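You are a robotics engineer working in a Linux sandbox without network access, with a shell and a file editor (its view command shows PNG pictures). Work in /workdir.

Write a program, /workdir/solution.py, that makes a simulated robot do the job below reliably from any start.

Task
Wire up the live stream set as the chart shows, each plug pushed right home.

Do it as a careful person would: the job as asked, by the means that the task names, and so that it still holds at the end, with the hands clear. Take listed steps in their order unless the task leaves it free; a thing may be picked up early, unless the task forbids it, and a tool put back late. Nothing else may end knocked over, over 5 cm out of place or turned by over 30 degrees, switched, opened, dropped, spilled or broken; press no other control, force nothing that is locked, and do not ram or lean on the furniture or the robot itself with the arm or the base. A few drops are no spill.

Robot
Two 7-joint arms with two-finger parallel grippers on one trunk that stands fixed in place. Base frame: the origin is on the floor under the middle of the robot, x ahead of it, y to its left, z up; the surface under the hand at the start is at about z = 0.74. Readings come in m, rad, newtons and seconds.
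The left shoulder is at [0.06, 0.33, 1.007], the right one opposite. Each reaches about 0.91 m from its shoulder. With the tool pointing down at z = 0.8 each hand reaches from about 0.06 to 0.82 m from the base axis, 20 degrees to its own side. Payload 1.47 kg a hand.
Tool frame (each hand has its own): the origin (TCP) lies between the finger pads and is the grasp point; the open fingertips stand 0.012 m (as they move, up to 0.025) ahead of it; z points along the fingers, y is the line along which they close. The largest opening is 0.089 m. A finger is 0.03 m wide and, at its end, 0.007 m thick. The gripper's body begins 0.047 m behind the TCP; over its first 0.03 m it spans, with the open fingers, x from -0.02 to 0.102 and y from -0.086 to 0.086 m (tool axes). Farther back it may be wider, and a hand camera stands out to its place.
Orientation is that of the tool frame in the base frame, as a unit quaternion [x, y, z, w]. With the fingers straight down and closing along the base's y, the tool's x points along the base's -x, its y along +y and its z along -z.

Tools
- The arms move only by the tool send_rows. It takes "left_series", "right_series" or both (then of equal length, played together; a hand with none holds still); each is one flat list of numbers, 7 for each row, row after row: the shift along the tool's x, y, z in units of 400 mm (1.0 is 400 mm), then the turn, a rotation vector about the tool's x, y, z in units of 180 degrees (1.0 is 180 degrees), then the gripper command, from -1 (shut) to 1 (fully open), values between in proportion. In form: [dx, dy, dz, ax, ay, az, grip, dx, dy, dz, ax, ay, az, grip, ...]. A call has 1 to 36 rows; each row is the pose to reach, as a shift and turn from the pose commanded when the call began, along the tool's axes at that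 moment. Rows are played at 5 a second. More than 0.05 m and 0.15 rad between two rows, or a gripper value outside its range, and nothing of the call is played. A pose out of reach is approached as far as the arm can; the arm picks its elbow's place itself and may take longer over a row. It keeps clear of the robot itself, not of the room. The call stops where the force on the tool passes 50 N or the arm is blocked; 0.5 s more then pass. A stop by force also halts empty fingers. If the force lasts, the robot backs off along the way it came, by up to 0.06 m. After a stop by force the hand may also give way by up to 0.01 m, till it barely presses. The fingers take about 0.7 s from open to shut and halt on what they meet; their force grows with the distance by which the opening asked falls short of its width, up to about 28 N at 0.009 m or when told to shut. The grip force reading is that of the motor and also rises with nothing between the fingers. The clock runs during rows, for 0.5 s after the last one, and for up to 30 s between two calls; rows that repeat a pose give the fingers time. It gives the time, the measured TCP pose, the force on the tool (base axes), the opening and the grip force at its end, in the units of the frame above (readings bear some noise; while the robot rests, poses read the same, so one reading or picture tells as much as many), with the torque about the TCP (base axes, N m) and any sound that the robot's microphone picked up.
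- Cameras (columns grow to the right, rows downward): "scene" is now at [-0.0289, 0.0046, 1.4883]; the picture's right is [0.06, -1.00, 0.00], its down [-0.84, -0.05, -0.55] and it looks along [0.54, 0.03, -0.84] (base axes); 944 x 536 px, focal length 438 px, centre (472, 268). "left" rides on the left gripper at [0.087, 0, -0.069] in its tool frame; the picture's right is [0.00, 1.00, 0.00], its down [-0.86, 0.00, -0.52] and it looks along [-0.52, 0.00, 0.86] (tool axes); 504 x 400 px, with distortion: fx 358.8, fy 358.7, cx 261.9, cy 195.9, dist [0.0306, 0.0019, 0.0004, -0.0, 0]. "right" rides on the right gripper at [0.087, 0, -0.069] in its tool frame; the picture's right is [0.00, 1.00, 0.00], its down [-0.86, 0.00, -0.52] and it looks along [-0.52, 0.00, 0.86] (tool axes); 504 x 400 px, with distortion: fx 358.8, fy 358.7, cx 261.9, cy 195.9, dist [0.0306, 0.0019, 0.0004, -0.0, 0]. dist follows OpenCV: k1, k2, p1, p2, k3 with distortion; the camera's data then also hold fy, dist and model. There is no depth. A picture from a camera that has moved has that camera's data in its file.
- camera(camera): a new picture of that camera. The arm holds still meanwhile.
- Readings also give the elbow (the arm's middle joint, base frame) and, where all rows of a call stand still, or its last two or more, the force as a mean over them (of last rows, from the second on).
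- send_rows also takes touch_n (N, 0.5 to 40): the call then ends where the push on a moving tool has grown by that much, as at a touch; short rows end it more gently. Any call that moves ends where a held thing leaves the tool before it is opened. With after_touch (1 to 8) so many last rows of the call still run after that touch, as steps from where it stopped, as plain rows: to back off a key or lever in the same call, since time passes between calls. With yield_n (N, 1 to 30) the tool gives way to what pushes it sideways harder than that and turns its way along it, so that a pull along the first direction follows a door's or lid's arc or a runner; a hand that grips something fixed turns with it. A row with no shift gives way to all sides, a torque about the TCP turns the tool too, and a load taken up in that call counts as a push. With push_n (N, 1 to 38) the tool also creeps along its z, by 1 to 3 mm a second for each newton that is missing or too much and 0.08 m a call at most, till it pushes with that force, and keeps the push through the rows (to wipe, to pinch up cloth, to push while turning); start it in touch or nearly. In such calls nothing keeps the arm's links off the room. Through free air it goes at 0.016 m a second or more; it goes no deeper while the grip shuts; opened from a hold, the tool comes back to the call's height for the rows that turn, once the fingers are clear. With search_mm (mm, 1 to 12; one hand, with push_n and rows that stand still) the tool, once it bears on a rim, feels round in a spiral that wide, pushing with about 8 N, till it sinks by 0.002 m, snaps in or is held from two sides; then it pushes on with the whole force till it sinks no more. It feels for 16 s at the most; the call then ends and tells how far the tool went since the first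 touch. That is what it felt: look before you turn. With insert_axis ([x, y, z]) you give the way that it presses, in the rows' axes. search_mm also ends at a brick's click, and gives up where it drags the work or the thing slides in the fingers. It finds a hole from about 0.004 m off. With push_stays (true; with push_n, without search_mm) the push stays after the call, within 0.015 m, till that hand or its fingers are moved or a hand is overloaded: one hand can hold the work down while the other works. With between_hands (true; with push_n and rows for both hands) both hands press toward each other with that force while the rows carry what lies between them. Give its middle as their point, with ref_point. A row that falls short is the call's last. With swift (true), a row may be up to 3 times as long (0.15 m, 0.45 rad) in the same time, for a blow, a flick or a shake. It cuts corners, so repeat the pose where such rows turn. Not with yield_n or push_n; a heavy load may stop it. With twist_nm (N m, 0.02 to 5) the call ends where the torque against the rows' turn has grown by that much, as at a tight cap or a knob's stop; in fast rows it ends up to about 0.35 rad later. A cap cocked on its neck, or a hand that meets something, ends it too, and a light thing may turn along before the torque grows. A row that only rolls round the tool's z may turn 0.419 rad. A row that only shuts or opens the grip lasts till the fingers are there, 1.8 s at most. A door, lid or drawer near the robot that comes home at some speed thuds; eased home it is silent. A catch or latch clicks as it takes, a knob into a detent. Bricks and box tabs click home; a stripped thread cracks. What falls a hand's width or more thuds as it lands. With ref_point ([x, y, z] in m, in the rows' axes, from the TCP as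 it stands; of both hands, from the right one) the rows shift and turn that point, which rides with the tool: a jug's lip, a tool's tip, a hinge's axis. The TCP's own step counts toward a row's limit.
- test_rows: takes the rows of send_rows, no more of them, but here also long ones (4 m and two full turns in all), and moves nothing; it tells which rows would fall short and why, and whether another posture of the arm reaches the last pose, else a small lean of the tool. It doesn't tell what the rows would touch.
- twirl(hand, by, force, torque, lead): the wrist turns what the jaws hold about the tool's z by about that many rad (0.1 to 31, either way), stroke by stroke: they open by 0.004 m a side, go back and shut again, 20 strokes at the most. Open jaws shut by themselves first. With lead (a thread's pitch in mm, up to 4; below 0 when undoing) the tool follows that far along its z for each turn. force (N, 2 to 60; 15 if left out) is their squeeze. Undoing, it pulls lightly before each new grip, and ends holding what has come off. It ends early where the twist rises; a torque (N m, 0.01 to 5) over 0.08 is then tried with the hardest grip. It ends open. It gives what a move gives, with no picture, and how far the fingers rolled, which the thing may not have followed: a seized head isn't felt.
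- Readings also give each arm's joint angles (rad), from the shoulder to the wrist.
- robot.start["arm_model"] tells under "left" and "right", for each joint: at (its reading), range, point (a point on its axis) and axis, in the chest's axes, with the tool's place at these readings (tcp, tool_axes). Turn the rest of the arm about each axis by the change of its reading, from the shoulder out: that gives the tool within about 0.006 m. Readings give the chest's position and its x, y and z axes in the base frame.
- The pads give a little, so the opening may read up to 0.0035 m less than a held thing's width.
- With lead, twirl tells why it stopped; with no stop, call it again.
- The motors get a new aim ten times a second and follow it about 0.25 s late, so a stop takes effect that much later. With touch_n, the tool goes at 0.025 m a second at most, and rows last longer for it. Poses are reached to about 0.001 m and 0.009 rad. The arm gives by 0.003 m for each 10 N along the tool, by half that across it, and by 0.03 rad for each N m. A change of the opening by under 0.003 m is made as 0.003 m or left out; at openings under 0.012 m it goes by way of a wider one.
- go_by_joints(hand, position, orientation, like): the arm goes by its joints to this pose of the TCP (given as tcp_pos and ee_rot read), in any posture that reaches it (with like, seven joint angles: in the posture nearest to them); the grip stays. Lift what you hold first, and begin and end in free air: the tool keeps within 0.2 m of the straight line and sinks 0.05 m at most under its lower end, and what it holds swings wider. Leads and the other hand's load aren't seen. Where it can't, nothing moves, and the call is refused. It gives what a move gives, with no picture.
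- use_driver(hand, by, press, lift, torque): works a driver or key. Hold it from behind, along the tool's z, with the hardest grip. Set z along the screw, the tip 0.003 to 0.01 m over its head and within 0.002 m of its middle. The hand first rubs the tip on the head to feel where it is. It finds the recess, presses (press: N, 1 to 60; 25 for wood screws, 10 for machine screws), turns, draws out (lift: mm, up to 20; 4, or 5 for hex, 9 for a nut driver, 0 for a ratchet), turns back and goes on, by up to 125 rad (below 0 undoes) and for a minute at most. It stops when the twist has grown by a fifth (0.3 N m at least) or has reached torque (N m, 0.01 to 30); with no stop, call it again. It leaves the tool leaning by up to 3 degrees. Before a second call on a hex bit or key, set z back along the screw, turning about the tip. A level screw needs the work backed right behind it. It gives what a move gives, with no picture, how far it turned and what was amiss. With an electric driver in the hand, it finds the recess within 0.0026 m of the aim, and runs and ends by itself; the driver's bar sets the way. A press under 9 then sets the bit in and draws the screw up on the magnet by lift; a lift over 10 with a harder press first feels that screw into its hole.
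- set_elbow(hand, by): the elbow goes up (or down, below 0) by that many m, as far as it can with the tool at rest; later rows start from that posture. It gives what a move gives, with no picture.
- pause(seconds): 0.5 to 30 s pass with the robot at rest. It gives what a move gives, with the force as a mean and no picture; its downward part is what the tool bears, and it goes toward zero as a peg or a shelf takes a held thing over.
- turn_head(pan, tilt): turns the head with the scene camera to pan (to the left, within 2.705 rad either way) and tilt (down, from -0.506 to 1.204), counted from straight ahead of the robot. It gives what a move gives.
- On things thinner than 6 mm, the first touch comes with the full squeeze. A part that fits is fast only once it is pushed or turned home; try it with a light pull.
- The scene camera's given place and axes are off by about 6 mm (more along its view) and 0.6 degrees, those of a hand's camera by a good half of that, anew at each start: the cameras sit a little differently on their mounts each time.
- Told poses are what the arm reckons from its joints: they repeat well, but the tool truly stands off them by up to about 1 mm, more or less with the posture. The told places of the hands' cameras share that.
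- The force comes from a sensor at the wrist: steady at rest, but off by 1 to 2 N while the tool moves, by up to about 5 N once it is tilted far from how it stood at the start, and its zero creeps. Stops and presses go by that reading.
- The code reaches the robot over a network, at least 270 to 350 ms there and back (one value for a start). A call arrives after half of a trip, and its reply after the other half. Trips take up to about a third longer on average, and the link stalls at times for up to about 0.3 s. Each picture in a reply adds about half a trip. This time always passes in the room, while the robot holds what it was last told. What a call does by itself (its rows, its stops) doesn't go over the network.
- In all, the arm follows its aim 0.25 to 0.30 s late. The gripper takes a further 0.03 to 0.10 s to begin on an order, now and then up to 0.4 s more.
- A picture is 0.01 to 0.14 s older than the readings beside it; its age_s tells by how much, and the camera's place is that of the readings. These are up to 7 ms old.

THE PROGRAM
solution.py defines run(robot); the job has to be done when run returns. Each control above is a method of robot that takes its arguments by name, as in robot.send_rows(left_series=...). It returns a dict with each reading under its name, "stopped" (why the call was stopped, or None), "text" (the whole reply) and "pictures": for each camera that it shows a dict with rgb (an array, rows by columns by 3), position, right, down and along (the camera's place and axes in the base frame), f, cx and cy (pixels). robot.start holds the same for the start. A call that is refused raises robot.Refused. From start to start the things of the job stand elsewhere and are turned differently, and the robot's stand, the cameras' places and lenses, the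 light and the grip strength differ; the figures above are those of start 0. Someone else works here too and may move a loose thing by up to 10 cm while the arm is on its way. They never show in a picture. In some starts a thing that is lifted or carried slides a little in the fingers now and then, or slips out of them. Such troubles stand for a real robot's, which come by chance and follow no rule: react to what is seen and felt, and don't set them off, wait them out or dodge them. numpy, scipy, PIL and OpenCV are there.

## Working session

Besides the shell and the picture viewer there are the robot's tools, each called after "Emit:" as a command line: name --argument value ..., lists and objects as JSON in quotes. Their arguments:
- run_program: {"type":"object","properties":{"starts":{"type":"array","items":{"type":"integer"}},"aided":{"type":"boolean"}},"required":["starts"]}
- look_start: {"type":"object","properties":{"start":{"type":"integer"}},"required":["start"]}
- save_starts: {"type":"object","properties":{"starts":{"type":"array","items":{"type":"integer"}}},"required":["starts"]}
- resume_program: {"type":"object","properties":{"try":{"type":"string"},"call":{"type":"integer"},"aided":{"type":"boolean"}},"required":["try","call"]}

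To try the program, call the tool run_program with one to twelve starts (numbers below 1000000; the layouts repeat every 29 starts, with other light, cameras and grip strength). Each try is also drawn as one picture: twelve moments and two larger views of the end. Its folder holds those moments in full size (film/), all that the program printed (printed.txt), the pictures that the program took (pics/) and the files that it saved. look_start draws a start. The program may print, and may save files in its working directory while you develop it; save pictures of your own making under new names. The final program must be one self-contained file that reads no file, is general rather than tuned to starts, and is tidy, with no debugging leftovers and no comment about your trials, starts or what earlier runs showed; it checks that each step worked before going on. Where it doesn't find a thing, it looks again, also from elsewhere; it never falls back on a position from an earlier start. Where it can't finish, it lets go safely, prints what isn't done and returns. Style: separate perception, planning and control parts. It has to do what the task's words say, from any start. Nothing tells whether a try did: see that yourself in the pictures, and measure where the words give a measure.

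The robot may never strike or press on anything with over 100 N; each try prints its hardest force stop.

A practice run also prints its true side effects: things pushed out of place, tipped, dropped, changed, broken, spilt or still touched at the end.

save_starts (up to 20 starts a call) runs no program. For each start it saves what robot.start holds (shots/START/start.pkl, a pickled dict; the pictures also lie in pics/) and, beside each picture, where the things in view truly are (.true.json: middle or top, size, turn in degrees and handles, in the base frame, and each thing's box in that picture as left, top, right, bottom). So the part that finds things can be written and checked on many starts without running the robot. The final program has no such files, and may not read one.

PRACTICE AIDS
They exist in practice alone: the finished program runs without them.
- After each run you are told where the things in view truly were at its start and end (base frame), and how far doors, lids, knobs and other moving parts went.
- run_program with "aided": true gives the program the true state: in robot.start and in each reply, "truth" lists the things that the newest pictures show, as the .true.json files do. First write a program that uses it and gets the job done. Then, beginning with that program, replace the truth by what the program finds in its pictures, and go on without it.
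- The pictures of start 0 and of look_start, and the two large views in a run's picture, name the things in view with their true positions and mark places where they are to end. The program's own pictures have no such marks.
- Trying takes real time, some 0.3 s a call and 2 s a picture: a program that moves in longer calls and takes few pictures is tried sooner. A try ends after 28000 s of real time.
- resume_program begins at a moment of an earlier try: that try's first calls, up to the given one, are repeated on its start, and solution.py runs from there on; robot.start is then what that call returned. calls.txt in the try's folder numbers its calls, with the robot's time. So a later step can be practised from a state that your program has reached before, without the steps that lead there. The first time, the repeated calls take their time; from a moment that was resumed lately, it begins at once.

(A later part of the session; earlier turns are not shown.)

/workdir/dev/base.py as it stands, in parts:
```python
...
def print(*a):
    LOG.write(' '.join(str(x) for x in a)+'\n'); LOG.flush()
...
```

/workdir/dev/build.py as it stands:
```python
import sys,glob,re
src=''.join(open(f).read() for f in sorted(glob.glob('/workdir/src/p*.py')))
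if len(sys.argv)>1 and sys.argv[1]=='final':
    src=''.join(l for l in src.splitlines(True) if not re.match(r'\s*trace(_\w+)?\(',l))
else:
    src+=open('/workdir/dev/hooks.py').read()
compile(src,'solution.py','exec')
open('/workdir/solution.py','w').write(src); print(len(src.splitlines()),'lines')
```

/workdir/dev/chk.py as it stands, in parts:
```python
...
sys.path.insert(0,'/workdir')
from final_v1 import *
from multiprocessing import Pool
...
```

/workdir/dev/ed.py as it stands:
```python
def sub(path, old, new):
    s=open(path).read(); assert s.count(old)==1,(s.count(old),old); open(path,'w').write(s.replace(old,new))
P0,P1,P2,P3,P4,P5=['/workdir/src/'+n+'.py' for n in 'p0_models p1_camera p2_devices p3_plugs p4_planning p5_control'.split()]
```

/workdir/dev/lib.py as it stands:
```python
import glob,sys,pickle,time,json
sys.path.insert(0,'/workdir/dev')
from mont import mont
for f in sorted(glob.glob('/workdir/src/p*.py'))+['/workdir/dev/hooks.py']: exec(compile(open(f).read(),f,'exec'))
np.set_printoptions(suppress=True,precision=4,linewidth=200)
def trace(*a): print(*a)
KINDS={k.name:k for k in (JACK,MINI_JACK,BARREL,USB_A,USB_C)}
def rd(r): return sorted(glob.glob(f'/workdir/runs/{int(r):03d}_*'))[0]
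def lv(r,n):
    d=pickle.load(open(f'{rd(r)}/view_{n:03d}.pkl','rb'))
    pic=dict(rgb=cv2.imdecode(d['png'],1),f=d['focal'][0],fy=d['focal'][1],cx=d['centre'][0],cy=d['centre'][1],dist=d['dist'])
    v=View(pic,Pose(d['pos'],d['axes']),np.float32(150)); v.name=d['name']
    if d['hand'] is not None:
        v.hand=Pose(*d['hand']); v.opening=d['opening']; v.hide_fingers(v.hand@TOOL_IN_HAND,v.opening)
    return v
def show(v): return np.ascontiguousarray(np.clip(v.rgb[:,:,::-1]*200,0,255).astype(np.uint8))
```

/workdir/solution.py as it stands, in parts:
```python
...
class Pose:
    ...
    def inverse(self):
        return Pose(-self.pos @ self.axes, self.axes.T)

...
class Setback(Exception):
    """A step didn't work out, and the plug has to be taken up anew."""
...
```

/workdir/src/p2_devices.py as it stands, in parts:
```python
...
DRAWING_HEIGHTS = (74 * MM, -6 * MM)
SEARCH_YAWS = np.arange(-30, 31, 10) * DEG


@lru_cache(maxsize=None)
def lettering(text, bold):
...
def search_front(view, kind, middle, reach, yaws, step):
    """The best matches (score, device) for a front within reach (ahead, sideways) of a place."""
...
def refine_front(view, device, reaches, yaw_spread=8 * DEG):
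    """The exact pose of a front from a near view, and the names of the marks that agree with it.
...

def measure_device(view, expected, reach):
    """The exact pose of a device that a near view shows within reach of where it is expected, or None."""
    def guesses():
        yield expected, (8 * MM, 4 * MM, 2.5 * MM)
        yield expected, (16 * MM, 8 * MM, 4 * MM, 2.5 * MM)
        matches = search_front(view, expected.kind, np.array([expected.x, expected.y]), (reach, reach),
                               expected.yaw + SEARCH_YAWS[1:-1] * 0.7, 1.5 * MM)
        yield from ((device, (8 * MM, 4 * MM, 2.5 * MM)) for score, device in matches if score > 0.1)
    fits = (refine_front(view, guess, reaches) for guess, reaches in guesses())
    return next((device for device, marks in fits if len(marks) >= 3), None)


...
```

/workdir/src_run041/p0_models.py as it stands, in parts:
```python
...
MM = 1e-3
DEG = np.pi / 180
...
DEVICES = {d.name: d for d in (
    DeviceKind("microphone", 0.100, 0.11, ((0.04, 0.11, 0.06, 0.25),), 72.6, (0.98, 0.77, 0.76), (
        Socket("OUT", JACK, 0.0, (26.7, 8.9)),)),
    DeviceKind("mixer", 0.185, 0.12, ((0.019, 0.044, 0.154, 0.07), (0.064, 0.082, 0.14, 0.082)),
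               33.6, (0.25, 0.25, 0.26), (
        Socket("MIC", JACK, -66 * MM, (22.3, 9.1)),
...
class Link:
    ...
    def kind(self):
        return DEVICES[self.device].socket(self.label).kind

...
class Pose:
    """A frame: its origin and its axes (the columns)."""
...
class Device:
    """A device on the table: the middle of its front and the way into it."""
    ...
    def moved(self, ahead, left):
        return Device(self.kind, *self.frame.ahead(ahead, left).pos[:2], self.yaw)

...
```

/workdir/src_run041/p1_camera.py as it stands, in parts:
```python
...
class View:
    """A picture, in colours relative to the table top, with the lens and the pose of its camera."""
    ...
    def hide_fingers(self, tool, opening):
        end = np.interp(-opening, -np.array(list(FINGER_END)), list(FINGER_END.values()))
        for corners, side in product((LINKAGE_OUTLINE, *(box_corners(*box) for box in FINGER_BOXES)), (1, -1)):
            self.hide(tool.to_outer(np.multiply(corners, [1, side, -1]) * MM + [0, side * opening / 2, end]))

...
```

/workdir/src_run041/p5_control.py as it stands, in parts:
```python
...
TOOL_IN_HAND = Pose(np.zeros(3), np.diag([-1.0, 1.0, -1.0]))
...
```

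```bash
cd /workdir/dev; cat ld2.py; cat > alias2.py <<'EOF'
from ld2 import *
import re,os,random,ast
from collections import defaultdict
from multiprocessing import Pool
cv2.setNumThreads(1)
def load(d,n):
    x=pickle.load(open(f'{d}/view_{n:03d}.pkl','rb'))
    pic=dict(rgb=cv2.imdecode(x['png'],1),f=x['focal'][0],fy=x['focal'][1],cx=x['centre'][0],cy=x['centre'][1],dist=x['dist'])
    v=View(pic,Pose(x['pos'],x['axes']),np.float32(150))
    if x['hand'] is not None: v.hide_fingers(Pose(*x['hand'])@TOOL_IN_HAND,x['opening'])
    return v
def cases():
    out=[]
    for d in sorted(glob.glob('/workdir/runs/03[6-9]*')+glob.glob('/workdir/runs/041*')):
        if not os.path.exists(d+'/log.txt'): continue
        n=None; name=None
        for l in open(d+'/log.txt'):
            t=l.split()
            if not t: continue
            if t[0]=='view': n=int(t[1])
            if t[0] in('grasp','inspect'): name=next(k for k in DEVICES if ' to '+k in l)
            if t[0]=='device': name=next(k for k in DEVICES if l.startswith('device '+k))
            if t[0] in('device','sight','inspect') and not l.strip().endswith('None'):
                x,y,a=ast.literal_eval(re.findall(r'\([^()]*\)',l)[-1])
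                if len(DEVICES[name].sockets)>1: out.append((t[0],d,n,name,x*MM,y*MM,a*DEG))
    return out
def one(c):
    what,d,n,name,x,y,a=c
    v=load(d,n); true=Device(DEVICES[name],x,y,a)
    res=[(what,name,0,len(refine_front(v,true,(4*MM,2.5*MM))[1]),c)]
    for s in sorted({round(p.offset-q.offset,4) for p,q in permutations(true.kind.sockets,2)}):
        m=max((refine_front(v,true.moved(0.003,s+0.002),r) for r in ((8*MM,4*MM,2.5*MM),(16*MM,8*MM,4*MM,2.5*MM))),key=lambda f:len(f[1]))
        res.append((what,name,round(s*1000),len(m[1]),c))
    return res
if __name__=='__main__':
    cs=cases(); print(len(cs))
    with Pool(2) as p: R=p.map(one,cs)
    pickle.dump(R,open('alias.pkl','wb'))
    T=defaultdict(Counter);A=defaultdict(Counter); worst=Counter()
    for r in R:
        T[r[0][:2]][r[0][3]]+=1; A[r[0][:2]][max(x[3] for x in r[1:])]+=1; worst[r[0][3]-max(x[3] for x in r[1:])]+=1
    for k in sorted(T): print(k,'true',sorted(T[k].items()),'best alias',sorted(A[k].items()))
    print('margin',sorted(worst.items()))
EOF
time python3 alias2.py
```

```text
from lib import *
import re
def rdir(r,s): return f'/workdir/runs/{int(r):03d}_start{s}'
def lv2(r,s,n):
    d=pickle.load(open(f'{rdir(r,s)}/view_{n:03d}.pkl','rb'))
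    pic=dict(rgb=cv2.imdecode(d['png'],1),f=d['focal'][0],fy=d['focal'][1],cx=d['centre'][0],cy=d['centre'][1],dist=d['dist'])
    v=View(pic,Pose(d['pos'],d['axes']),np.float32(150)); v.name=d['name']
    if d['hand'] is not None:
        v.hand=Pose(*d['hand']); v.opening=d['opening']; v.hide_fingers(v.hand@TOOL_IN_HAND,v.opening)
    return v
def devices_of(r,s):
    D={}
    for l in open(rdir(r,s)+'/log.txt'):
        m=re.match(r'device (.*?) \(.*\((.*), (.*), (.*)\)$',l)
        if m and m[1] not in D: D[m[1]]=Device(DEVICES[m[1]],float(m[2])*MM,float(m[3])*MM,float(m[4])*DEG)
    return D
715
('device', 'charger') true [(3, 1), (5, 1), (8, 35)] best alias [(0, 1), (2, 27), (3, 9)]
('device', 'mixer') true [(8, 1), (9, 2), (10, 33)] best alias [(2, 23), (3, 13)]
('device', 'phone dock') true [(4, 5), (5, 1), (6, 35)] best alias [(0, 32), (2, 9)]
('inspect', 'charger') true [(3, 3), (4, 61), (5, 50)] best alias [(0, 54), (2, 59), (3, 1)]
('inspect', 'mixer') true [(5, 1), (6, 77), (7, 38)] best alias [(0, 84), (2, 32)]
('inspect', 'phone dock') true [(3, 1), (4, 85), (5, 3)] best alias [(0, 89)]
('sight', 'charger') true [(3, 5), (4, 44), (5, 16), (6, 37), (7, 4)] best alias [(0, 14), (2, 79), (3, 12), (4, 1)]
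('sight', 'mixer') true [(4, 2), (5, 31), (6, 39), (7, 15), (8, 20)] best alias [(0, 32), (2, 68), (3, 7)]
('sight', 'phone dock') true [(3, 33), (5, 2), (6, 34)] best alias [(0, 54), (2, 15)]
margin [(0, 1), (1, 9), (2, 61), (3, 97), (4, 241), (5, 87), (6, 160), (7, 38), (8, 21)]
real	3m1.256s
user	5m44.822s
sys	0m0.920s
```

```bash
cd /workdir/dev; python3 - <<'EOF'
from ed import *
sub(P2,'''def measure_device(view, expected, reach):
    """The exact pose of a device that a near view shows within reach of where it is expected, or None."""
    def guesses():
        yield expected, (8 * MM, 4 * MM, 2.5 * MM)
        yield expected, (16 * MM, 8 * MM, 4 * MM, 2.5 * MM)
        matches = search_front(view, expected.kind, np.array([expected.x, expected.y]), (reach, reach),
                               expected.yaw + SEARCH_YAWS[1:-1] * 0.7, 1.5 * MM)
        yield from ((device, (8 * MM, 4 * MM, 2.5 * MM)) for score, device in matches if score > 0.1)
    fits = (refine_front(view, guess, reaches) for guess, reaches in guesses())
    return next((device for device, marks in fits if len(marks) >= 3), None)
''','''def best_along_row(view, device, marks):
    """Sockets look much alike, so a fit with few marks has to beat those that lie whole sockets to its side."""
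    shifts = sorted({round(a.offset - b.offset, 4) for a, b in permutations(device.kind.sockets, 2)})
    rivals = [refine_front(view, device.moved(0.0, shift), reaches)
              for shift, reaches in product(shifts, (NEAR_REACHES, WIDE_REACHES)) if len(marks) < 5]
    return max([(device, marks), *rivals], key=lambda fit: len(fit[1]))[0]


def measure_device(view, expected, reach):
    """The exact pose of a device that a near view shows within reach of where it is expected, or None."""
    def guesses():
        yield expected, NEAR_REACHES
        yield expected, WIDE_REACHES
        matches = search_front(view, expected.kind, np.array([expected.x, expected.y]), (reach, reach),
                               expected.yaw + SEARCH_YAWS[1:-1] * 0.7, 1.5 * MM)
        yield from ((device, NEAR_REACHES) for score, device in matches if score > 0.1)
    fits = (refine_front(view, guess, reaches) for guess, reaches in guesses())
    return next((best_along_row(view, device, marks) for device, marks in fits if len(marks) >= 3), None)
''')
sub(P2,'''SEARCH_YAWS = np.arange(-30, 31, 10) * DEG
''','''SEARCH_YAWS = np.arange(-30, 31, 10) * DEG
NEAR_REACHES = (8 * MM, 4 * MM, 2.5 * MM)        # how far off a front's marks are looked for, round by round
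WIDE_REACHES = (16 * MM, *NEAR_REACHES)
''')
EOF
grep -n "def calibrate" -A 18 ../src/p5_control.py
cat > alias3.py <<'EOF'
from alias2 import *
def two(c):
    what,d,n,name,x,y,a=c
    v=load(d,n); true=Device(DEVICES[name],x,y,a); out=[]
    for s in [0]+sorted({round(p.offset-q.offset,4) for p,q in permutations(true.kind.sockets,2)}):
        for r in (NEAR_REACHES,WIDE_REACHES):
            dv,m=refine_front(v,true.moved(0.003*(s!=0),s+0.002*(s!=0)),r)
            if len(m)>=3:
                t=time.process_time(); b=best_along_row(v,dv,m); t=time.process_time()-t
                out.append((s!=0,np.hypot(dv.x-x,dv.y-y)>0.02,np.hypot(b.x-x,b.y-y),t,c)); break
    return out
if __name__=='__main__':
    R=pickle.load(open('alias.pkl','rb'))
    cs=[r[0][4] for r in R if max(x[3] for x in r[1:])>=3 or r[0][3]<5]
    with Pool(2) as p: O=sum(p.map(two,cs),[])
    for al in (False,True):
        o=[x for x in O if x[0]==al]
        print('aliased guess' if al else 'true guess',len(o),'wrong before',sum(x[1] for x in o),'wrong after',sum(x[2]>0.02 for x in o),'worst mm',round(1000*max(x[2] for x in o),1),'max s',round(max(x[3] for x in o),2))
    print([x for x in O if x[2]>0.004])
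EOF
time python3 alias3.py
```

```text
147:    def calibrate(self):
148-        """Find how the camera sits on the hand, by looking at the fingers against the table."""
149-        for x, y in ((0.40, 0.30), (0.43, 0.20), (0.39, 0.38)):
150-            shots = []
151-            for opening in (MAX_OPENING, 0.04):
152-                self.move(level_hand([x, y * SIDE[self.name], 0.83]), opening=opening, settle=4)
153-                shots.append((self.picture(), self.opening))
154-            self.white = table_white(shots[0][0])
155-            told = (self.pose @ TOOL_IN_HAND).inverse() @ told_camera_pose(shots[-1][0])
156-            mount = calibrate_mount(shots, told)
157-            trace("calibrate", self.name, mount and mm(mount.pos - told.pos), self.white)
158-            if mount is not None:
159-                self.camera_fix = told.inverse() @ mount
160-                return
161-
162-
163-class Job:
164-    """The wiring job, with what is known of the set so far."""
165-
true guess 281 wrong before 0 wrong after 0 worst mm 1.5 max s 0.43
aliased guess 44 wrong before 44 wrong after 1 worst mm 91.7 max s 0.83
[(True, np.True_, np.float64(0.09171972355397434), 0.3725168529999934, ('sight', '/workdir/runs/039_start229', 32, 'charger', 0.7024, -0.012400000000000001, 0.008726646259971648))]
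real	1m4.910s
user	2m6.625s
sys	0m0.396s
```

```bash
cd /workdir/dev; python3 - <<'EOF'
from ed import *
sub(P5,'''                self.camera_fix = told.inverse() @ mount
                return
''','''                self.camera_fix = told.inverse() @ mount
                return
        raise Setback(f"the {self.name} camera doesn't see its fingers clearly")
''')
EOF
cd ..; python3 dev/build.py final; python3 dev/lint.py; cp solution.py final_v2.py; diff final_v1.py final_v2.py; sed -i 's/from final_v1 import/from final_v2 import/' dev/chk.py; cp -r src src_run043
```

```text
2208 lines
trace? 856 pose, traced = expected.nudged(change[:6]), []
trace? 863 traced.append((view, points[clear], outward[clear],
trace? 869 for view, points, outward, edges, _ in traced]
trace? 871 fitting = min(np.sum(abs(misses) < 1.0) / count for misses, (*_, count) in zip(misses_by_view(change), traced))
441a442,443
> NEAR_REACHES = (8 * MM, 4 * MM, 2.5 * MM)        # how far off a front's marks are looked for, round by round
> WIDE_REACHES = (16 * MM, *NEAR_REACHES)
681a684,691
> def best_along_row(view, device, marks):
>     """Sockets look much alike, so a fit with few marks has to beat those that lie whole sockets to its side."""
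>     shifts = sorted({round(a.offset - b.offset, 4) for a, b in permutations(device.kind.sockets, 2)})
>     rivals = [refine_front(view, device.moved(0.0, shift), reaches)
>               for shift, reaches in product(shifts, (NEAR_REACHES, WIDE_REACHES)) if len(marks) < 5]
>     return max([(device, marks), *rivals], key=lambda fit: len(fit[1]))[0]
> 
> 
685,686c695,696
<         yield expected, (8 * MM, 4 * MM, 2.5 * MM)
<         yield expected, (16 * MM, 8 * MM, 4 * MM, 2.5 * MM)
---
>         yield expected, NEAR_REACHES
>         yield expected, WIDE_REACHES
689c699
<         yield from ((device, (8 * MM, 4 * MM, 2.5 * MM)) for score, device in matches if score > 0.1)
---
>         yield from ((device, NEAR_REACHES) for score, device in matches if score > 0.1)
691c701
<     return next((device for device, marks in fits if len(marks) >= 3), None)
---
>     return next((best_along_row(view, device, marks) for device, marks in fits if len(marks) >= 3), None)
1554a1565
>         raise Setback(f"the {self.name} camera doesn't see its fingers clearly")
```

Emit:
run_program --starts '[1012,1013,1014,1015,1016,1017,1018,1019,1020,1021,1022,1023]'

```text
start 1012: the program ran to its end; ended at 803 s after 364 calls; force stops 0; side effects: none; picture: runs/044_start1012/film.png
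truly, at the start (base frame, m): purple lead middle [0.513, 0.267, 0.743]; purple plug middle [0.611, 0.364, 0.747], turned -69.0 degrees; purple plug middle [0.651, 0.263, 0.747], turned -69.0 degrees; red lead middle [0.476, 0.197, 0.743]; red plug middle [0.561, 0.293, 0.745], turned -66.0 degrees; red plug middle [0.604, 0.193, 0.745], turned -66.0 degrees; green lead middle [0.372, 0.122, 0.738]; green plug middle [0.491, 0.181, 0.746], turned -88.0 degrees; green plug middle [0.491, 0.074, 0.746], turned -86.0 degrees; blue lead middle [0.453, -0.113, 0.743]; blue plug middle [0.552, -0.031, 0.745], turned -76.0 degrees; blue plug middle [0.58, -0.136, 0.745], turned -76.0 degrees; yellow lead middle [0.529, -0.345, 0.743]; yellow plug middle [0.646, -0.291, 0.746], turned -90.0 degrees; yellow plug middle [0.646, -0.399, 0.746], turned -90.0 degrees; ring light middle [0.755, -0.345, 0.929], turned -90.0 degrees
truly, at the end (base frame, m): purple lead middle [0.612, 0.3, 0.757]; purple plug middle [0.758, 0.357, 0.774], turned -76.0 degrees; purple plug middle [0.713, 0.252, 0.774], turned -84.0 degrees; red lead middle [0.588, 0.097, 0.756]; red plug middle [0.714, 0.163, 0.773], turned -84.0 degrees; red plug middle [0.688, 0.03, 0.774], turned -88.0 degrees; green lead middle [0.613, -0.016, 0.76]; green plug middle [0.723, 0.12, 0.774], turned -84.0 degrees; green plug middle [0.704, -0.149, 0.774], turned -86.0 degrees; blue lead middle [0.587, -0.113, 0.754]; blue plug middle [0.691, -0.017, 0.773], turned -87.0 degrees; blue plug middle [0.703, -0.197, 0.774], turned -87.0 degrees; yellow lead middle [0.591, -0.201, 0.757]; yellow plug middle [0.694, -0.063, 0.773], turned -85.0 degrees; yellow plug middle [0.676, -0.343, 0.774], turned -91.0 degrees

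start 1013: the program ran to its end; ended at 1080 s after 488 calls; force stops 0; side effects: none; picture: runs/044_start1013/film.png
truly, at the start (base frame, m): purple lead middle [0.427, 0.428, 0.743]; purple plug middle [0.565, 0.417, 0.747], turned -118.0 degrees; purple plug middle [0.515, 0.321, 0.747], turned -118.0 degrees; red lead middle [0.412, 0.213, 0.743]; red plug middle [0.529, 0.262, 0.745], turned -92.0 degrees; red plug middle [0.525, 0.147, 0.745], turned -93.0 degrees; green lead middle [0.467, 0.118, 0.744]; green plug middle [0.56, 0.206, 0.746], turned -77.0 degrees; green plug middle [0.6, 0.104, 0.746], turned -70.0 degrees; blue lead middle [0.346, -0.037, 0.742]; blue plug middle [0.474, -0.039, 0.745], turned -116.0 degrees; blue plug middle [0.426, -0.136, 0.745], turned -116.0 degrees; yellow lead middle [0.391, -0.31, 0.743]; yellow plug middle [0.479, -0.216, 0.746], turned -68.0 degrees; yellow plug middle [0.52, -0.316, 0.746], turned -68.0 degrees; mixer middle [0.691, 0.235, 0.779], turned -95.0 degrees
truly, at the end (base frame, m): purple lead middle [0.52, 0.361, 0.756]; purple plug middle [0.657, 0.416, 0.774], turned -76.0 degrees; purple plug middle [0.632, 0.307, 0.774], turned -96.0 degrees; red lead middle [0.51, 0.155, 0.755]; red plug middle [0.615, 0.22, 0.773], turned -95.0 degrees; red plug middle [0.631, 0.087, 0.774], turned -90.0 degrees; green lead middle [0.517, 0.049, 0.759]; green plug middle [0.614, 0.176, 0.774], turned -96.0 degrees; green plug middle [0.613, -0.093, 0.774], turned -86.0 degrees; blue lead middle [0.512, -0.047, 0.754]; blue plug middle [0.631, 0.04, 0.774], turned -89.0 degrees; blue plug middle [0.612, -0.14, 0.773], turned -88.0 degrees; yellow lead middle [0.536, -0.149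, 0.759]; yellow plug middle [0.633, -0.006, 0.774], turned -88.0 degrees; yellow plug middle [0.625, -0.295, 0.774], turned -91.0 degrees
Taking it up anew: the plug had to be laid out first
Taking it up anew: the plug had to be laid out first

start 1014: the program ran to its end; ended at 854 s after 395 calls; force stops 0; side effects: none; picture: runs/044_start1014/film.png
truly, at the start (base frame, m): purple lead middle [0.518, 0.357, 0.743]; purple plug middle [0.655, 0.377, 0.747], turned -104.0 degrees; purple plug middle [0.628, 0.273, 0.747], turned -104.0 degrees; red lead middle [0.497, 0.08, 0.744]; red plug middle [0.601, 0.152, 0.745], turned -77.0 degrees; red plug middle [0.622, 0.047, 0.745], turned -81.0 degrees; green lead middle [0.447, -0.016, 0.743]; green plug middle [0.57, -0.019, 0.746], turned -119.0 degrees; green plug middle [0.539, -0.117, 0.746], turned -117.0 degrees; blue lead middle [0.509, -0.252, 0.742]; blue plug middle [0.583, -0.207, 0.745], turned -56.0 degrees; blue plug middle [0.644, -0.296, 0.745], turned -56.0 degrees; yellow lead middle [0.368, -0.342, 0.739]; yellow plug middle [0.481, -0.279, 0.746], turned -86.0 degrees; yellow plug middle [0.489, -0.386, 0.746], turned -86.0 degrees; mixer middle [0.744, 0.134, 0.779], turned -97.0 degrees
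truly, at the end (base frame, m): purple lead middle [0.589, 0.257, 0.757]; purple plug middle [0.736, 0.296, 0.774], turned -70.0 degrees; purple plug middle [0.685, 0.207, 0.774], turned -97.0 degrees; red lead middle [0.571, 0.043, 0.756]; red plug middle [0.668, 0.12, 0.774], turned -97.0 degrees; red plug middle [0.698, -0.02, 0.774], turned -87.0 degrees; green lead middle [0.612, -0.064, 0.761]; green plug middle [0.666, 0.076, 0.774], turned -96.0 degrees; green plug middle [0.742, -0.197, 0.774], turned -90.0 degrees; blue lead middle [0.62, -0.131, 0.756]; blue plug middle [0.701, -0.067, 0.774], turned -83.0 degrees; blue plug middle [0.738, -0.244, 0.774], turned -90.0 degrees; yellow lead middle [0.597, -0.25, 0.755]; yellow plug middle [0.706, -0.112, 0.774], turned -85.0 degrees; yellow plug middle [0.675, -0.395, 0.774], turned -91.0 degrees
Taking it up anew: the plug had to be laid out first

start 1015: the program ran to its end; ended at 865 s after 395 calls; force stops 0; side effects: none; picture: runs/044_start1015/film.png
truly, at the start (base frame, m): purple lead middle [0.385, 0.347, 0.743]; purple plug middle [0.523, 0.345, 0.747], turned -114.0 degrees; purple plug middle [0.479, 0.246, 0.747], turned -114.0 degrees; red lead middle [0.406, 0.059, 0.743]; red plug middle [0.497, 0.149, 0.745], turned -70.0 degrees; red plug middle [0.533, 0.047, 0.745], turned -70.0 degrees; green lead middle [0.324, 0.01, 0.743]; green plug middle [0.433, 0.083, 0.746], turned -80.0 degrees; green plug middle [0.451, -0.024, 0.746], turned -81.0 degrees; blue lead middle [0.291, -0.108, 0.741]; blue plug middle [0.414, -0.072, 0.745], turned -99.0 degrees; blue plug middle [0.398, -0.178, 0.745], turned -99.0 degrees; yellow lead middle [0.326, -0.357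, 0.743]; yellow plug middle [0.446, -0.309, 0.746], turned -93.0 degrees; yellow plug middle [0.44, -0.417, 0.746], turned -93.0 degrees; phone dock middle [0.645, -0.233, 0.844], turned -97.0 degrees
truly, at the end (base frame, m): purple lead middle [0.505, 0.244, 0.756]; purple plug middle [0.638, 0.31, 0.774], turned -69.0 degrees; purple plug middle [0.62, 0.196, 0.774], turned -90.0 degrees; red lead middle [0.486, 0.055, 0.756]; red plug middle [0.613, 0.108, 0.773], turned -90.0 degrees; red plug middle [0.586, -0.02, 0.773], turned -98.0 degrees; green lead middle [0.497, -0.059, 0.76]; green plug middle [0.617, 0.064, 0.774], turned -89.0 degrees; green plug middle [0.577, -0.201, 0.774], turned -96.0 degrees; blue lead middle [0.464, -0.146, 0.755]; blue plug middle [0.579, -0.066, 0.773], turned -96.0 degrees; blue plug middle [0.568, -0.248, 0.773], turned -98.0 degrees; yellow lead middle [0.483, -0.249, 0.756]; yellow plug middle [0.573, -0.111, 0.774], turned -96.0 degrees; yellow plug middle [0.575, -0.394, 0.774], turned -90.0 degrees; ring light middle [0.655, -0.395, 0.929], turned -90.0 degrees
Taking it up anew: the plug had to be laid out first

start 1016: the program ran to its end; ended at 943 s after 447 calls; force stops 0; side effects: none; picture: runs/044_start1016/film.png
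truly, at the start (base frame, m): purple lead middle [0.533, 0.426, 0.743]; purple plug middle [0.67, 0.407, 0.747], turned -121.0 degrees; purple plug middle [0.614, 0.314, 0.747], turned -121.0 degrees; red lead middle [0.495, 0.146, 0.743]; red plug middle [0.61, 0.202, 0.745], turned -88.0 degrees; red plug middle [0.613, 0.094, 0.745], turned -88.0 degrees; green lead middle [0.454, 0.107, 0.745]; green plug middle [0.575, 0.162, 0.746], turned -87.0 degrees; green plug middle [0.572, 0.049, 0.746], turned -93.0 degrees; blue lead middle [0.479, -0.006, 0.743]; blue plug middle [0.607, 0.0, 0.745], turned -107.0 degrees; blue plug middle [0.568, -0.099, 0.745], turned -113.0 degrees; yellow lead middle [0.385, -0.268, 0.741]; yellow plug middle [0.512, -0.249, 0.746], turned -106.0 degrees; yellow plug middle [0.483, -0.352, 0.746], turned -106.0 degrees; microphone middle [0.792, 0.359, 0.863], turned -87.0 degrees
truly, at the end (base frame, m): purple lead middle [0.593, 0.293, 0.756]; purple plug middle [0.729, 0.354, 0.774], turned -86.0 degrees; purple plug middle [0.704, 0.243, 0.774], turned -78.0 degrees; red lead middle [0.578, 0.097, 0.756]; red plug middle [0.715, 0.155, 0.774], turned -78.0 degrees; red plug middle [0.664, 0.023, 0.773], turned -95.0 degrees; green lead middle [0.597, -0.015, 0.764]; green plug middle [0.728, 0.113, 0.774], turned -77.0 degrees; green plug middle [0.668, -0.153, 0.774], turned -92.0 degrees; blue lead middle [0.552, -0.109, 0.754]; blue plug middle [0.66, -0.023, 0.774], turned -94.0 degrees; blue plug middle [0.663, -0.2, 0.773], turned -92.0 degrees; yellow lead middle [0.567, -0.205, 0.757]; yellow plug middle [0.658, -0.069, 0.774], turned -93.0 degrees; yellow plug middle [0.665, -0.347, 0.773], turned -95.0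 degrees

start 1017: the program ran to its end; ended at 817 s after 374 calls; force stops 0; side effects: none; picture: runs/044_start1017/film.png
truly, at the start (base frame, m): purple lead middle [0.451, 0.299, 0.743]; purple plug middle [0.588, 0.32, 0.747], turned -104.0 degrees; purple plug middle [0.561, 0.215, 0.747], turned -104.0 degrees; red lead middle [0.519, 0.066, 0.743]; red plug middle [0.636, 0.117, 0.745], turned -91.0 degrees; red plug middle [0.634, 0.009, 0.745], turned -91.0 degrees; green lead middle [0.405, 0.087, 0.743]; green plug middle [0.535, 0.072, 0.746], turned -119.0 degrees; green plug middle [0.48, -0.02, 0.746], turned -121.0 degrees; blue lead middle [0.46, -0.107, 0.743]; blue plug middle [0.582, -0.069, 0.745], turned -98.0 degrees; blue plug middle [0.568, -0.176, 0.745], turned -98.0 degrees; yellow lead middle [0.498, -0.335, 0.743]; yellow plug middle [0.627, -0.343, 0.746], turned -119.0 degrees; yellow plug middle [0.575, -0.438, 0.746], turned -119.0 degrees
truly, at the end (base frame, m): purple lead middle [0.589, 0.245, 0.756]; purple plug middle [0.699, 0.311, 0.774], turned -81.0 degrees; purple plug middle [0.727, 0.201, 0.774], turned -100.0 degrees; red lead middle [0.579, 0.064, 0.755]; red plug middle [0.704, 0.116, 0.774], turned -100.0 degrees; red plug middle [0.678, -0.018, 0.774], turned -92.0 degrees; green lead middle [0.58, -0.048, 0.76]; green plug middle [0.701, 0.071, 0.774], turned -99.0 degrees; green plug middle [0.654, -0.194, 0.773], turned -90.0 degrees; blue lead middle [0.553, -0.148, 0.754]; blue plug middle [0.677, -0.064, 0.774], turned -90.0 degrees; blue plug middle [0.649, -0.241, 0.774], turned -91.0 degrees; yellow lead middle [0.583, -0.251, 0.76]; yellow plug middle [0.678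, -0.11, 0.774], turned -90.0 degrees; yellow plug middle [0.675, -0.395, 0.774], turned -91.0 degrees

start 1018: the program ran to its end; ended at 919 s after 401 calls; force stops 0; side effects: none; picture: runs/044_start1018/film.png
truly, at the start (base frame, m): purple lead middle [0.381, 0.274, 0.743]; purple plug middle [0.511, 0.32, 0.747], turned -94.0 degrees; purple plug middle [0.504, 0.212, 0.747], turned -94.0 degrees; red lead middle [0.399, 0.124, 0.743]; red plug middle [0.507, 0.169, 0.745], turned -105.0 degrees; red plug middle [0.519, 0.054, 0.745], turned -95.0 degrees; green lead middle [0.402, 0.107, 0.744]; green plug middle [0.538, 0.097, 0.746], turned -116.0 degrees; green plug middle [0.478, 0.007, 0.746], turned -117.0 degrees; blue lead middle [0.403, -0.09, 0.743]; blue plug middle [0.52, -0.036, 0.745], turned -91.0 degrees; blue plug middle [0.519, -0.144, 0.745], turned -91.0 degrees; yellow lead middle [0.323, -0.295, 0.743]; yellow plug middle [0.452, -0.303, 0.746], turned -118.0 degrees; yellow plug middle [0.401, -0.398, 0.746], turned -118.0 degrees; mixer middle [0.647, 0.124, 0.779], turned -95.0 degrees
truly, at the end (base frame, m): purple lead middle [0.477, 0.275, 0.756]; purple plug middle [0.612, 0.312, 0.774], turned -103.0 degrees; purple plug middle [0.589, 0.198, 0.774], turned -96.0 degrees; red lead middle [0.522, 0.045, 0.759]; red plug middle [0.571, 0.111, 0.774], turned -97.0 degrees; red plug middle [0.621, -0.025, 0.774], turned -96.0 degrees; green lead middle [0.522, -0.084, 0.762]; green plug middle [0.571, 0.067, 0.774], turned -95.0 degrees; green plug middle [0.654, -0.213, 0.774], turned -87.0 degrees; blue lead middle [0.528, -0.176, 0.756]; blue plug middle [0.62, -0.073, 0.774], turned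 -90.0 degrees; blue plug middle [0.653, -0.261, 0.774], turned -87.0 degrees; yellow lead middle [0.504, -0.249, 0.756]; yellow plug middle [0.62, -0.119, 0.774], turned -91.0 degrees; yellow plug middle [0.571, -0.402, 0.774], turned -96.0 degrees; ring light middle [0.651, -0.41, 0.929], turned -95.0 degrees
Taking it up anew: the plug had to be laid out first

start 1019: the program ran to its end; ended at 834 s after 384 calls; force stops 0; side effects: none; picture: runs/044_start1019/film.png
truly, at the start (base frame, m): purple lead middle [0.328, 0.192, 0.743]; purple plug middle [0.454, 0.248, 0.747], turned -89.0 degrees; purple plug middle [0.456, 0.14, 0.747], turned -89.0 degrees; red lead middle [0.415, -0.085, 0.744]; red plug middle [0.472, 0.016, 0.745], turned -64.0 degrees; red plug middle [0.559, -0.073, 0.745], turned -65.0 degrees; green lead middle [0.35, -0.103, 0.743]; green plug middle [0.473, -0.057, 0.746], turned -92.0 degrees; green plug middle [0.465, -0.165, 0.746], turned -94.0 degrees; blue lead middle [0.414, -0.246, 0.743]; blue plug middle [0.534, -0.201, 0.745], turned -95.0 degrees; blue plug middle [0.526, -0.309, 0.745], turned -95.0 degrees; yellow lead middle [0.377, -0.369, 0.743]; yellow plug middle [0.506, -0.372, 0.746], turned -116.0 degrees; yellow plug middle [0.459, -0.469, 0.746], turned -116.0 degrees; ring light middle [0.658, -0.45, 0.929], turned -91.0 degrees
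truly, at the end (base frame, m): purple lead middle [0.502, 0.192, 0.756]; purple plug middle [0.624, 0.264, 0.774], turned -60.0 degrees; purple plug middle [0.624, 0.16, 0.774], turned -99.0 degrees; red lead middle [0.485, 0.011, 0.754]; red plug middle [0.603, 0.074, 0.774], turned -99.0 degrees; red plug middle [0.592, -0.068, 0.773], turned -90.0 degrees; green lead middle [0.491, -0.099, 0.758]; green plug middle [0.599, 0.03, 0.774], turned -100.0 degrees; green plug middle [0.565, -0.254, 0.774], turned -95.0 degrees; blue lead middle [0.467, -0.198, 0.755]; blue plug middle [0.593, -0.115, 0.774], turned -88.0 degrees; blue plug middle [0.558, -0.302, 0.773], turned -95.0 degrees; yellow lead middle [0.493, -0.301, 0.762]; yellow plug middle [0.595, -0.16, 0.774], turned -88.0 degrees; yellow plug middle [0.578, -0.448, 0.774], turned -91.0 degrees; ring light middle [0.658, -0.45, 0.929], turned -91.0 degrees
Taking it up anew: the plug had to be laid out first

start 1020: the program ran to its end; ended at 1186 s after 561 calls; force stops 0; side effects: none; picture: runs/044_start1020/film.png
truly, at the start (base frame, m): purple lead middle [0.505, 0.294, 0.743]; purple plug middle [0.627, 0.357, 0.747], turned -85.0 degrees; purple plug middle [0.638, 0.249, 0.747], turned -86.0 degrees; red lead middle [0.488, 0.242, 0.743]; red plug middle [0.607, 0.291, 0.745], turned -92.0 degrees; red plug middle [0.6, 0.183, 0.745], turned -93.0 degrees; green lead middle [0.491, 0.055, 0.743]; green plug middle [0.621, 0.037, 0.746], turned -122.0 degrees; green plug middle [0.563, -0.054, 0.746], turned -122.0 degrees; blue lead middle [0.496, -0.205, 0.743]; blue plug middle [0.609, -0.145, 0.745], turned -87.0 degrees; blue plug middle [0.615, -0.253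, 0.745], turned -87.0 degrees; yellow lead middle [0.384, -0.161, 0.74]; yellow plug middle [0.516, -0.136, 0.746], turned -102.0 degrees; yellow plug middle [0.478, -0.244, 0.747], turned -103.0 degrees; mixer middle [0.768, 0.19, 0.779], turned -80.0 degrees
truly, at the end (base frame, m): purple lead middle [0.579, 0.287, 0.756]; purple plug middle [0.716, 0.356, 0.774], turned -78.0 degrees; purple plug middle [0.69, 0.244, 0.774], turned -80.0 degrees; red lead middle [0.597, 0.088, 0.756]; red plug middle [0.698, 0.156, 0.773], turned -80.0 degrees; red plug middle [0.722, 0.03, 0.774], turned -104.0 degrees; green lead middle [0.602, -0.033, 0.764]; green plug middle [0.71, 0.113, 0.774], turned 101.0 degrees; green plug middle [0.684, -0.167, 0.774], turned -88.0 degrees; blue lead middle [0.59, -0.1, 0.756]; blue plug middle [0.71, -0.014, 0.774], turned -104.0 degrees; blue plug middle [0.681, -0.214, 0.774], turned -90.0 degrees; yellow lead middle [0.599, -0.194, 0.755]; yellow plug middle [0.698, -0.059, 0.774], turned -103.0 degrees; yellow plug middle [0.675, -0.345, 0.774], turned -91.0 degrees
Taking it up anew: the plug had to be laid out first
Taking it up anew: the plug had to be laid out first
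Taking it up anew: the plug had to be laid out first

start 1021: the program ran to its end; ended at 800 s after 369 calls; force stops 0; side effects: none; picture: runs/044_start1021/film.png
truly, at the start (base frame, m): purple lead middle [0.426, 0.379, 0.743]; purple plug middle [0.544, 0.452, 0.747], turned -81.0 degrees; purple plug middle [0.56, 0.345, 0.747], turned -81.0 degrees; red lead middle [0.447, 0.121, 0.743]; red plug middle [0.56, 0.182, 0.745], turned -86.0 degrees; red plug middle [0.566, 0.074, 0.745], turned -86.0 degrees; green lead middle [0.326, 0.16, 0.739]; green plug middle [0.453, 0.21, 0.746], turned -91.0 degrees; green plug middle [0.437, 0.098, 0.746], turned -92.0 degrees; blue lead middle [0.397, -0.08, 0.743]; blue plug middle [0.477, 0.02, 0.745], turned -64.0 degrees; blue plug middle [0.525, -0.077, 0.745], turned -64.0 degrees; yellow lead middle [0.406, -0.285, 0.743]; yellow plug middle [0.498, -0.195, 0.746], turned -70.0 degrees; yellow plug middle [0.534, -0.297, 0.746], turned -70.0 degrees; mixer middle [0.705, 0.234, 0.779], turned -95.0 degrees
truly, at the end (base frame, m): purple lead middle [0.519, 0.355, 0.757]; purple plug middle [0.645, 0.401, 0.774], turned -89.0 degrees; purple plug middle [0.645, 0.307, 0.774], turned -96.0 degrees; red lead middle [0.517, 0.15, 0.755]; red plug middle [0.628, 0.219, 0.774], turned -95.0 degrees; red plug middle [0.632, 0.077, 0.774], turned -91.0 degrees; green lead middle [0.541, 0.031, 0.762]; green plug middle [0.628, 0.176, 0.774], turned -96.0 degrees; green plug middle [0.642, -0.109, 0.774], turned -87.0 degrees; blue lead middle [0.529, -0.069, 0.755]; blue plug middle [0.633, 0.03, 0.774], turned -88.0 degrees; blue plug middle [0.642, -0.157, 0.774], turned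 -86.0 degrees; yellow lead middle [0.535, -0.155, 0.758]; yellow plug middle [0.636, -0.016, 0.774], turned -88.0 degrees; yellow plug middle [0.625, -0.295, 0.774], turned -90.0 degrees

start 1022: the program ran to its end; ended at 1000 s after 458 calls; force stops 0; side effects: none; picture: runs/044_start1022/film.png
truly, at the start (base frame, m): purple lead middle [0.429, 0.357, 0.743]; purple plug middle [0.561, 0.398, 0.747], turned -96.0 degrees; purple plug middle [0.55, 0.291, 0.747], turned -96.0 degrees; red lead middle [0.504, 0.134, 0.743]; red plug middle [0.626, 0.169, 0.745], turned -97.0 degrees; red plug middle [0.61, 0.062, 0.745], turned -95.0 degrees; green lead middle [0.444, 0.138, 0.744]; green plug middle [0.545, 0.218, 0.746], turned -78.0 degrees; green plug middle [0.574, 0.119, 0.746], turned -75.0 degrees; blue lead middle [0.494, -0.161, 0.742]; blue plug middle [0.575, -0.082, 0.745], turned -60.0 degrees; blue plug middle [0.63, -0.175, 0.745], turned -60.0 degrees; yellow lead middle [0.44, -0.263, 0.743]; yellow plug middle [0.559, -0.214, 0.746], turned -92.0 degrees; yellow plug middle [0.554, -0.322, 0.746], turned -92.0 degrees
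truly, at the end (base frame, m): purple lead middle [0.566, 0.358, 0.756]; purple plug middle [0.7, 0.413, 0.774], turned -78.0 degrees; purple plug middle [0.682, 0.308, 0.774], turned -94.0 degrees; red lead middle [0.566, 0.149, 0.755]; red plug middle [0.666, 0.22, 0.773], turned -92.0 degrees; red plug middle [0.691, 0.081, 0.773], turned -91.0 degrees; green lead middle [0.596, 0.038, 0.762]; green plug middle [0.668, 0.177, 0.774], turned -95.0 degrees; green plug middle [0.717, -0.103, 0.774], turned -101.0 degrees; blue lead middle [0.591, -0.037, 0.754]; blue plug middle [0.691, 0.034, 0.774], turned -89.0 degrees; blue plug middle [0.705, -0.149, 0.773], turned -102.0 degrees; yellow lead middle [0.594, -0.14, 0.756]; yellow plug middle [0.691, -0.012, 0.774], turned -89.0 degrees; yellow plug middle [0.687, -0.295, 0.774], turned -121.0 degrees
Taking it up anew: the plug had to be laid out first

start 1023: the program ran to its end; ended at 774 s after 363 calls; force stops 0; side effects: none; picture: runs/044_start1023/film.png
truly, at the start (base frame, m): purple lead middle [0.418, 0.126, 0.744]; purple plug middle [0.544, 0.19, 0.747], turned -81.0 degrees; purple plug middle [0.547, 0.085, 0.747], turned -87.0 degrees; red lead middle [0.474, 0.189, 0.743]; red plug middle [0.588, 0.248, 0.745], turned -88.0 degrees; red plug middle [0.591, 0.14, 0.745], turned -88.0 degrees; green lead middle [0.432, -0.057, 0.743]; green plug middle [0.547, -0.003, 0.746], turned -93.0 degrees; green plug middle [0.554, -0.112, 0.746], turned -90.0 degrees; blue lead middle [0.399, -0.092, 0.743]; blue plug middle [0.523, -0.049, 0.745], turned -92.0 degrees; blue plug middle [0.507, -0.155, 0.745], turned -99.0 degrees; yellow lead middle [0.4, -0.307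, 0.743]; yellow plug middle [0.485, -0.21, 0.746], turned -66.0 degrees; yellow plug middle [0.529, -0.308, 0.746], turned -66.0 degrees; mixer middle [0.719, 0.131, 0.779], turned -88.0 degrees
truly, at the end (base frame, m): purple lead middle [0.548, 0.219, 0.758]; purple plug middle [0.669, 0.312, 0.774], turned -92.0 degrees; purple plug middle [0.651, 0.197, 0.774], turned -89.0 degrees; red lead middle [0.564, 0.067, 0.757]; red plug middle [0.645, 0.109, 0.774], turned -90.0 degrees; red plug middle [0.695, -0.02, 0.774], turned -92.0 degrees; green lead middle [0.547, -0.072, 0.755]; green plug middle [0.65, 0.065, 0.774], turned -88.0 degrees; green plug middle [0.638, -0.211, 0.774], turned -89.0 degrees; blue lead middle [0.558, -0.15, 0.757]; blue plug middle [0.695, -0.066, 0.774], turned -91.0 degrees; blue plug middle [0.635, -0.259, 0.774], turned -90.0 degrees; yellow lead middle [0.57, -0.243, 0.756]; yellow plug middle [0.695, -0.113, 0.774], turned -90.0 degrees; yellow plug middle [0.624, -0.394, 0.774], turned -92.0 degrees; ring light middle [0.705, -0.395, 0.929], turned -90.0 degrees
```

Emit:
save_starts --starts '[1012,1013,1014,1015,1016,1017,1018,1019,1020,1021,1022,1023]'

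```text
shots/1012: start.pkl, pics/000_scene.true.json, pics/000_right.true.json, pics/000_left.true.json
shots/1013: start.pkl, pics/000_scene.true.json, pics/000_right.true.json, pics/000_left.true.json
shots/1014: start.pkl, pics/000_scene.true.json, pics/000_right.true.json, pics/000_left.true.json
shots/1015: start.pkl, pics/000_scene.true.json, pics/000_right.true.json, pics/000_left.true.json
shots/1016: start.pkl, pics/000_scene.true.json, pics/000_right.true.json, pics/000_left.true.json
shots/1017: start.pkl, pics/000_scene.true.json, pics/000_right.true.json, pics/000_left.true.json
shots/1018: start.pkl, pics/000_scene.true.json, pics/000_right.true.json, pics/000_left.true.json
shots/1019: start.pkl, pics/000_scene.true.json, pics/000_right.true.json, pics/000_left.true.json
shots/1020: start.pkl, pics/000_scene.true.json, pics/000_right.true.json, pics/000_left.true.json
shots/1021: start.pkl, pics/000_scene.true.json, pics/000_right.true.json, pics/000_left.true.json
shots/1022: start.pkl, pics/000_scene.true.json, pics/000_right.true.json, pics/000_left.true.json
shots/1023: start.pkl, pics/000_scene.true.json, pics/000_right.true.json, pics/000_left.true.json
```

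```bash
cd /workdir; ls -d runs/04[3-9]*; cmp solution.py final_v2.py && cmp solution.py runs/044_start1012/solution.py && echo same
```

```text
runs/044_start1012
runs/044_start1013
runs/044_start1014
runs/044_start1015
runs/044_start1016
runs/044_start1017
runs/044_start1018
runs/044_start1019
runs/044_start1020
runs/044_start1021
runs/044_start1022
runs/044_start1023
same
```

```bash
cd /workdir; sed -i 's/Pool(4)/Pool(2)/' dev/chk.py; time python3 dev/chk.py 44; python3 - <<'EOF'
import cv2,glob,numpy as np,os
rows=[]
for d in sorted(glob.glob('runs/044_*')):
    fs=sorted(glob.glob(d+'/pics/*scene.png'),key=lambda f:int(os.path.basename(f).split('_')[0]))
    im=np.ascontiguousarray(cv2.imread(fs[-1])[60:370,240:700]); cv2.putText(im,d[-4:],(4,300),0,0.7,(0,0,255),2); rows.append(im)
cv2.imwrite('v/b.png',np.vstack([np.hstack(rows[i:i+3]) for i in range(0,12,3)]))
EOF
```

```text
044_start1012 gaps [0.2, -0.5, -0.4, 0.2, -0.1, -0.1, 0.2, -0.1, 0.5, -0.3] moved {'mixe': (5, 0), 'micr': (2, 1), 'char': (7, 2), 'phon': (4, 0), 'ring': (3, -1)} []
044_start1013 gaps [0.2, 0.2, -0.2, 0.4, 0.0, 0.2, 0.2, 0.1, 0.9, 0.6] moved {'mixe': (3, -1), 'micr': (1, 0), 'char': (4, 2), 'phon': (5, 0), 'ring': (1, 0)} []
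044_start1014 gaps [0.0, -0.4, 0.0, 0.1, 0.1, -0.0, 0.1, -0.0, 1.1, -0.2] moved {'mixe': (2, 1), 'micr': (4, 1), 'char': (4, -1), 'phon': (2, 0), 'ring': (1, 0)} []
044_start1015 gaps [0.1, -0.2, 0.0, 0.5, 0.1, 0.6, 1.0, -0.1, 0.6, -0.1] moved {'mixe': (10, 1), 'micr': (1, 0), 'char': (5, 0), 'phon': (1, 1), 'ring': (1, 0)} []
044_start1016 gaps [0.4, -0.2, -0.1, 0.1, 0.0, 0.3, 0.2, 0.2, 0.7, -0.2] moved {'mixe': (13, 3), 'micr': (2, 1), 'char': (4, 1), 'phon': (2, -1), 'ring': (1, 0)} []
044_start1017 gaps [0.0, -0.4, 0.0, 0.1, -0.1, 0.1, 0.1, 0.1, 0.5, 0.5] moved {'mixe': (5, 1), 'micr': (1, 1), 'char': (4, -1), 'phon': (14, -2), 'ring': (1, 0)} []
044_start1018 gaps [0.1, -0.2, 0.4, 0.7, -0.0, 0.2, 0.1, -0.0, 0.4, -0.2] moved {'mixe': (4, -1), 'micr': (1, 0), 'char': (3, 0), 'phon': (5, 0), 'ring': (0, 0)} []
044_start1019 gaps [0.3, -0.2, 0.0, 0.0, -0.1, 0.1, 0.1, -0.1, 1.2, -0.1] moved {'mixe': (2, 0), 'micr': (4, 1), 'char': (2, 0), 'phon': (4, -1), 'ring': (1, 0)} []
044_start1020 gaps [0.0, -0.6, 0.1, 0.3, -0.1, 0.2, 0.7, 0.1, 0.3, 0.5] moved {'mixe': (1, 0), 'micr': (1, 0), 'char': (12, 1), 'phon': (7, 2), 'ring': (0, 0)} []
044_start1021 gaps [0.1, -0.4, 0.1, 1.3, -0.1, 0.0, -0.0, 0.0, 0.4, 0.1] moved {'mixe': (2, 0), 'micr': (1, 0), 'char': (3, 0), 'phon': (7, 0), 'ring': (1, 0)} []
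044_start1022 gaps [0.2, -0.4, -0.0, 1.0, 0.1, 0.4, 0.4, 0.1, 0.6, 0.0] moved {'mixe': (5, 0), 'micr': (1, 0), 'char': (2, 0), 'phon': (18, -3), 'ring': (0, 0)} []
044_start1023 gaps [0.7, -0.2, -0.2, 0.3, -0.3, 0.2, -0.1, 0.5, 0.4, -0.2] moved {'mixe': (3, -1), 'micr': (1, 0), 'char': (4, 0), 'phon': (3, 0), 'ring': (0, 0)} []
real	1m4.482s
user	2m1.899s
sys	0m3.127s
```

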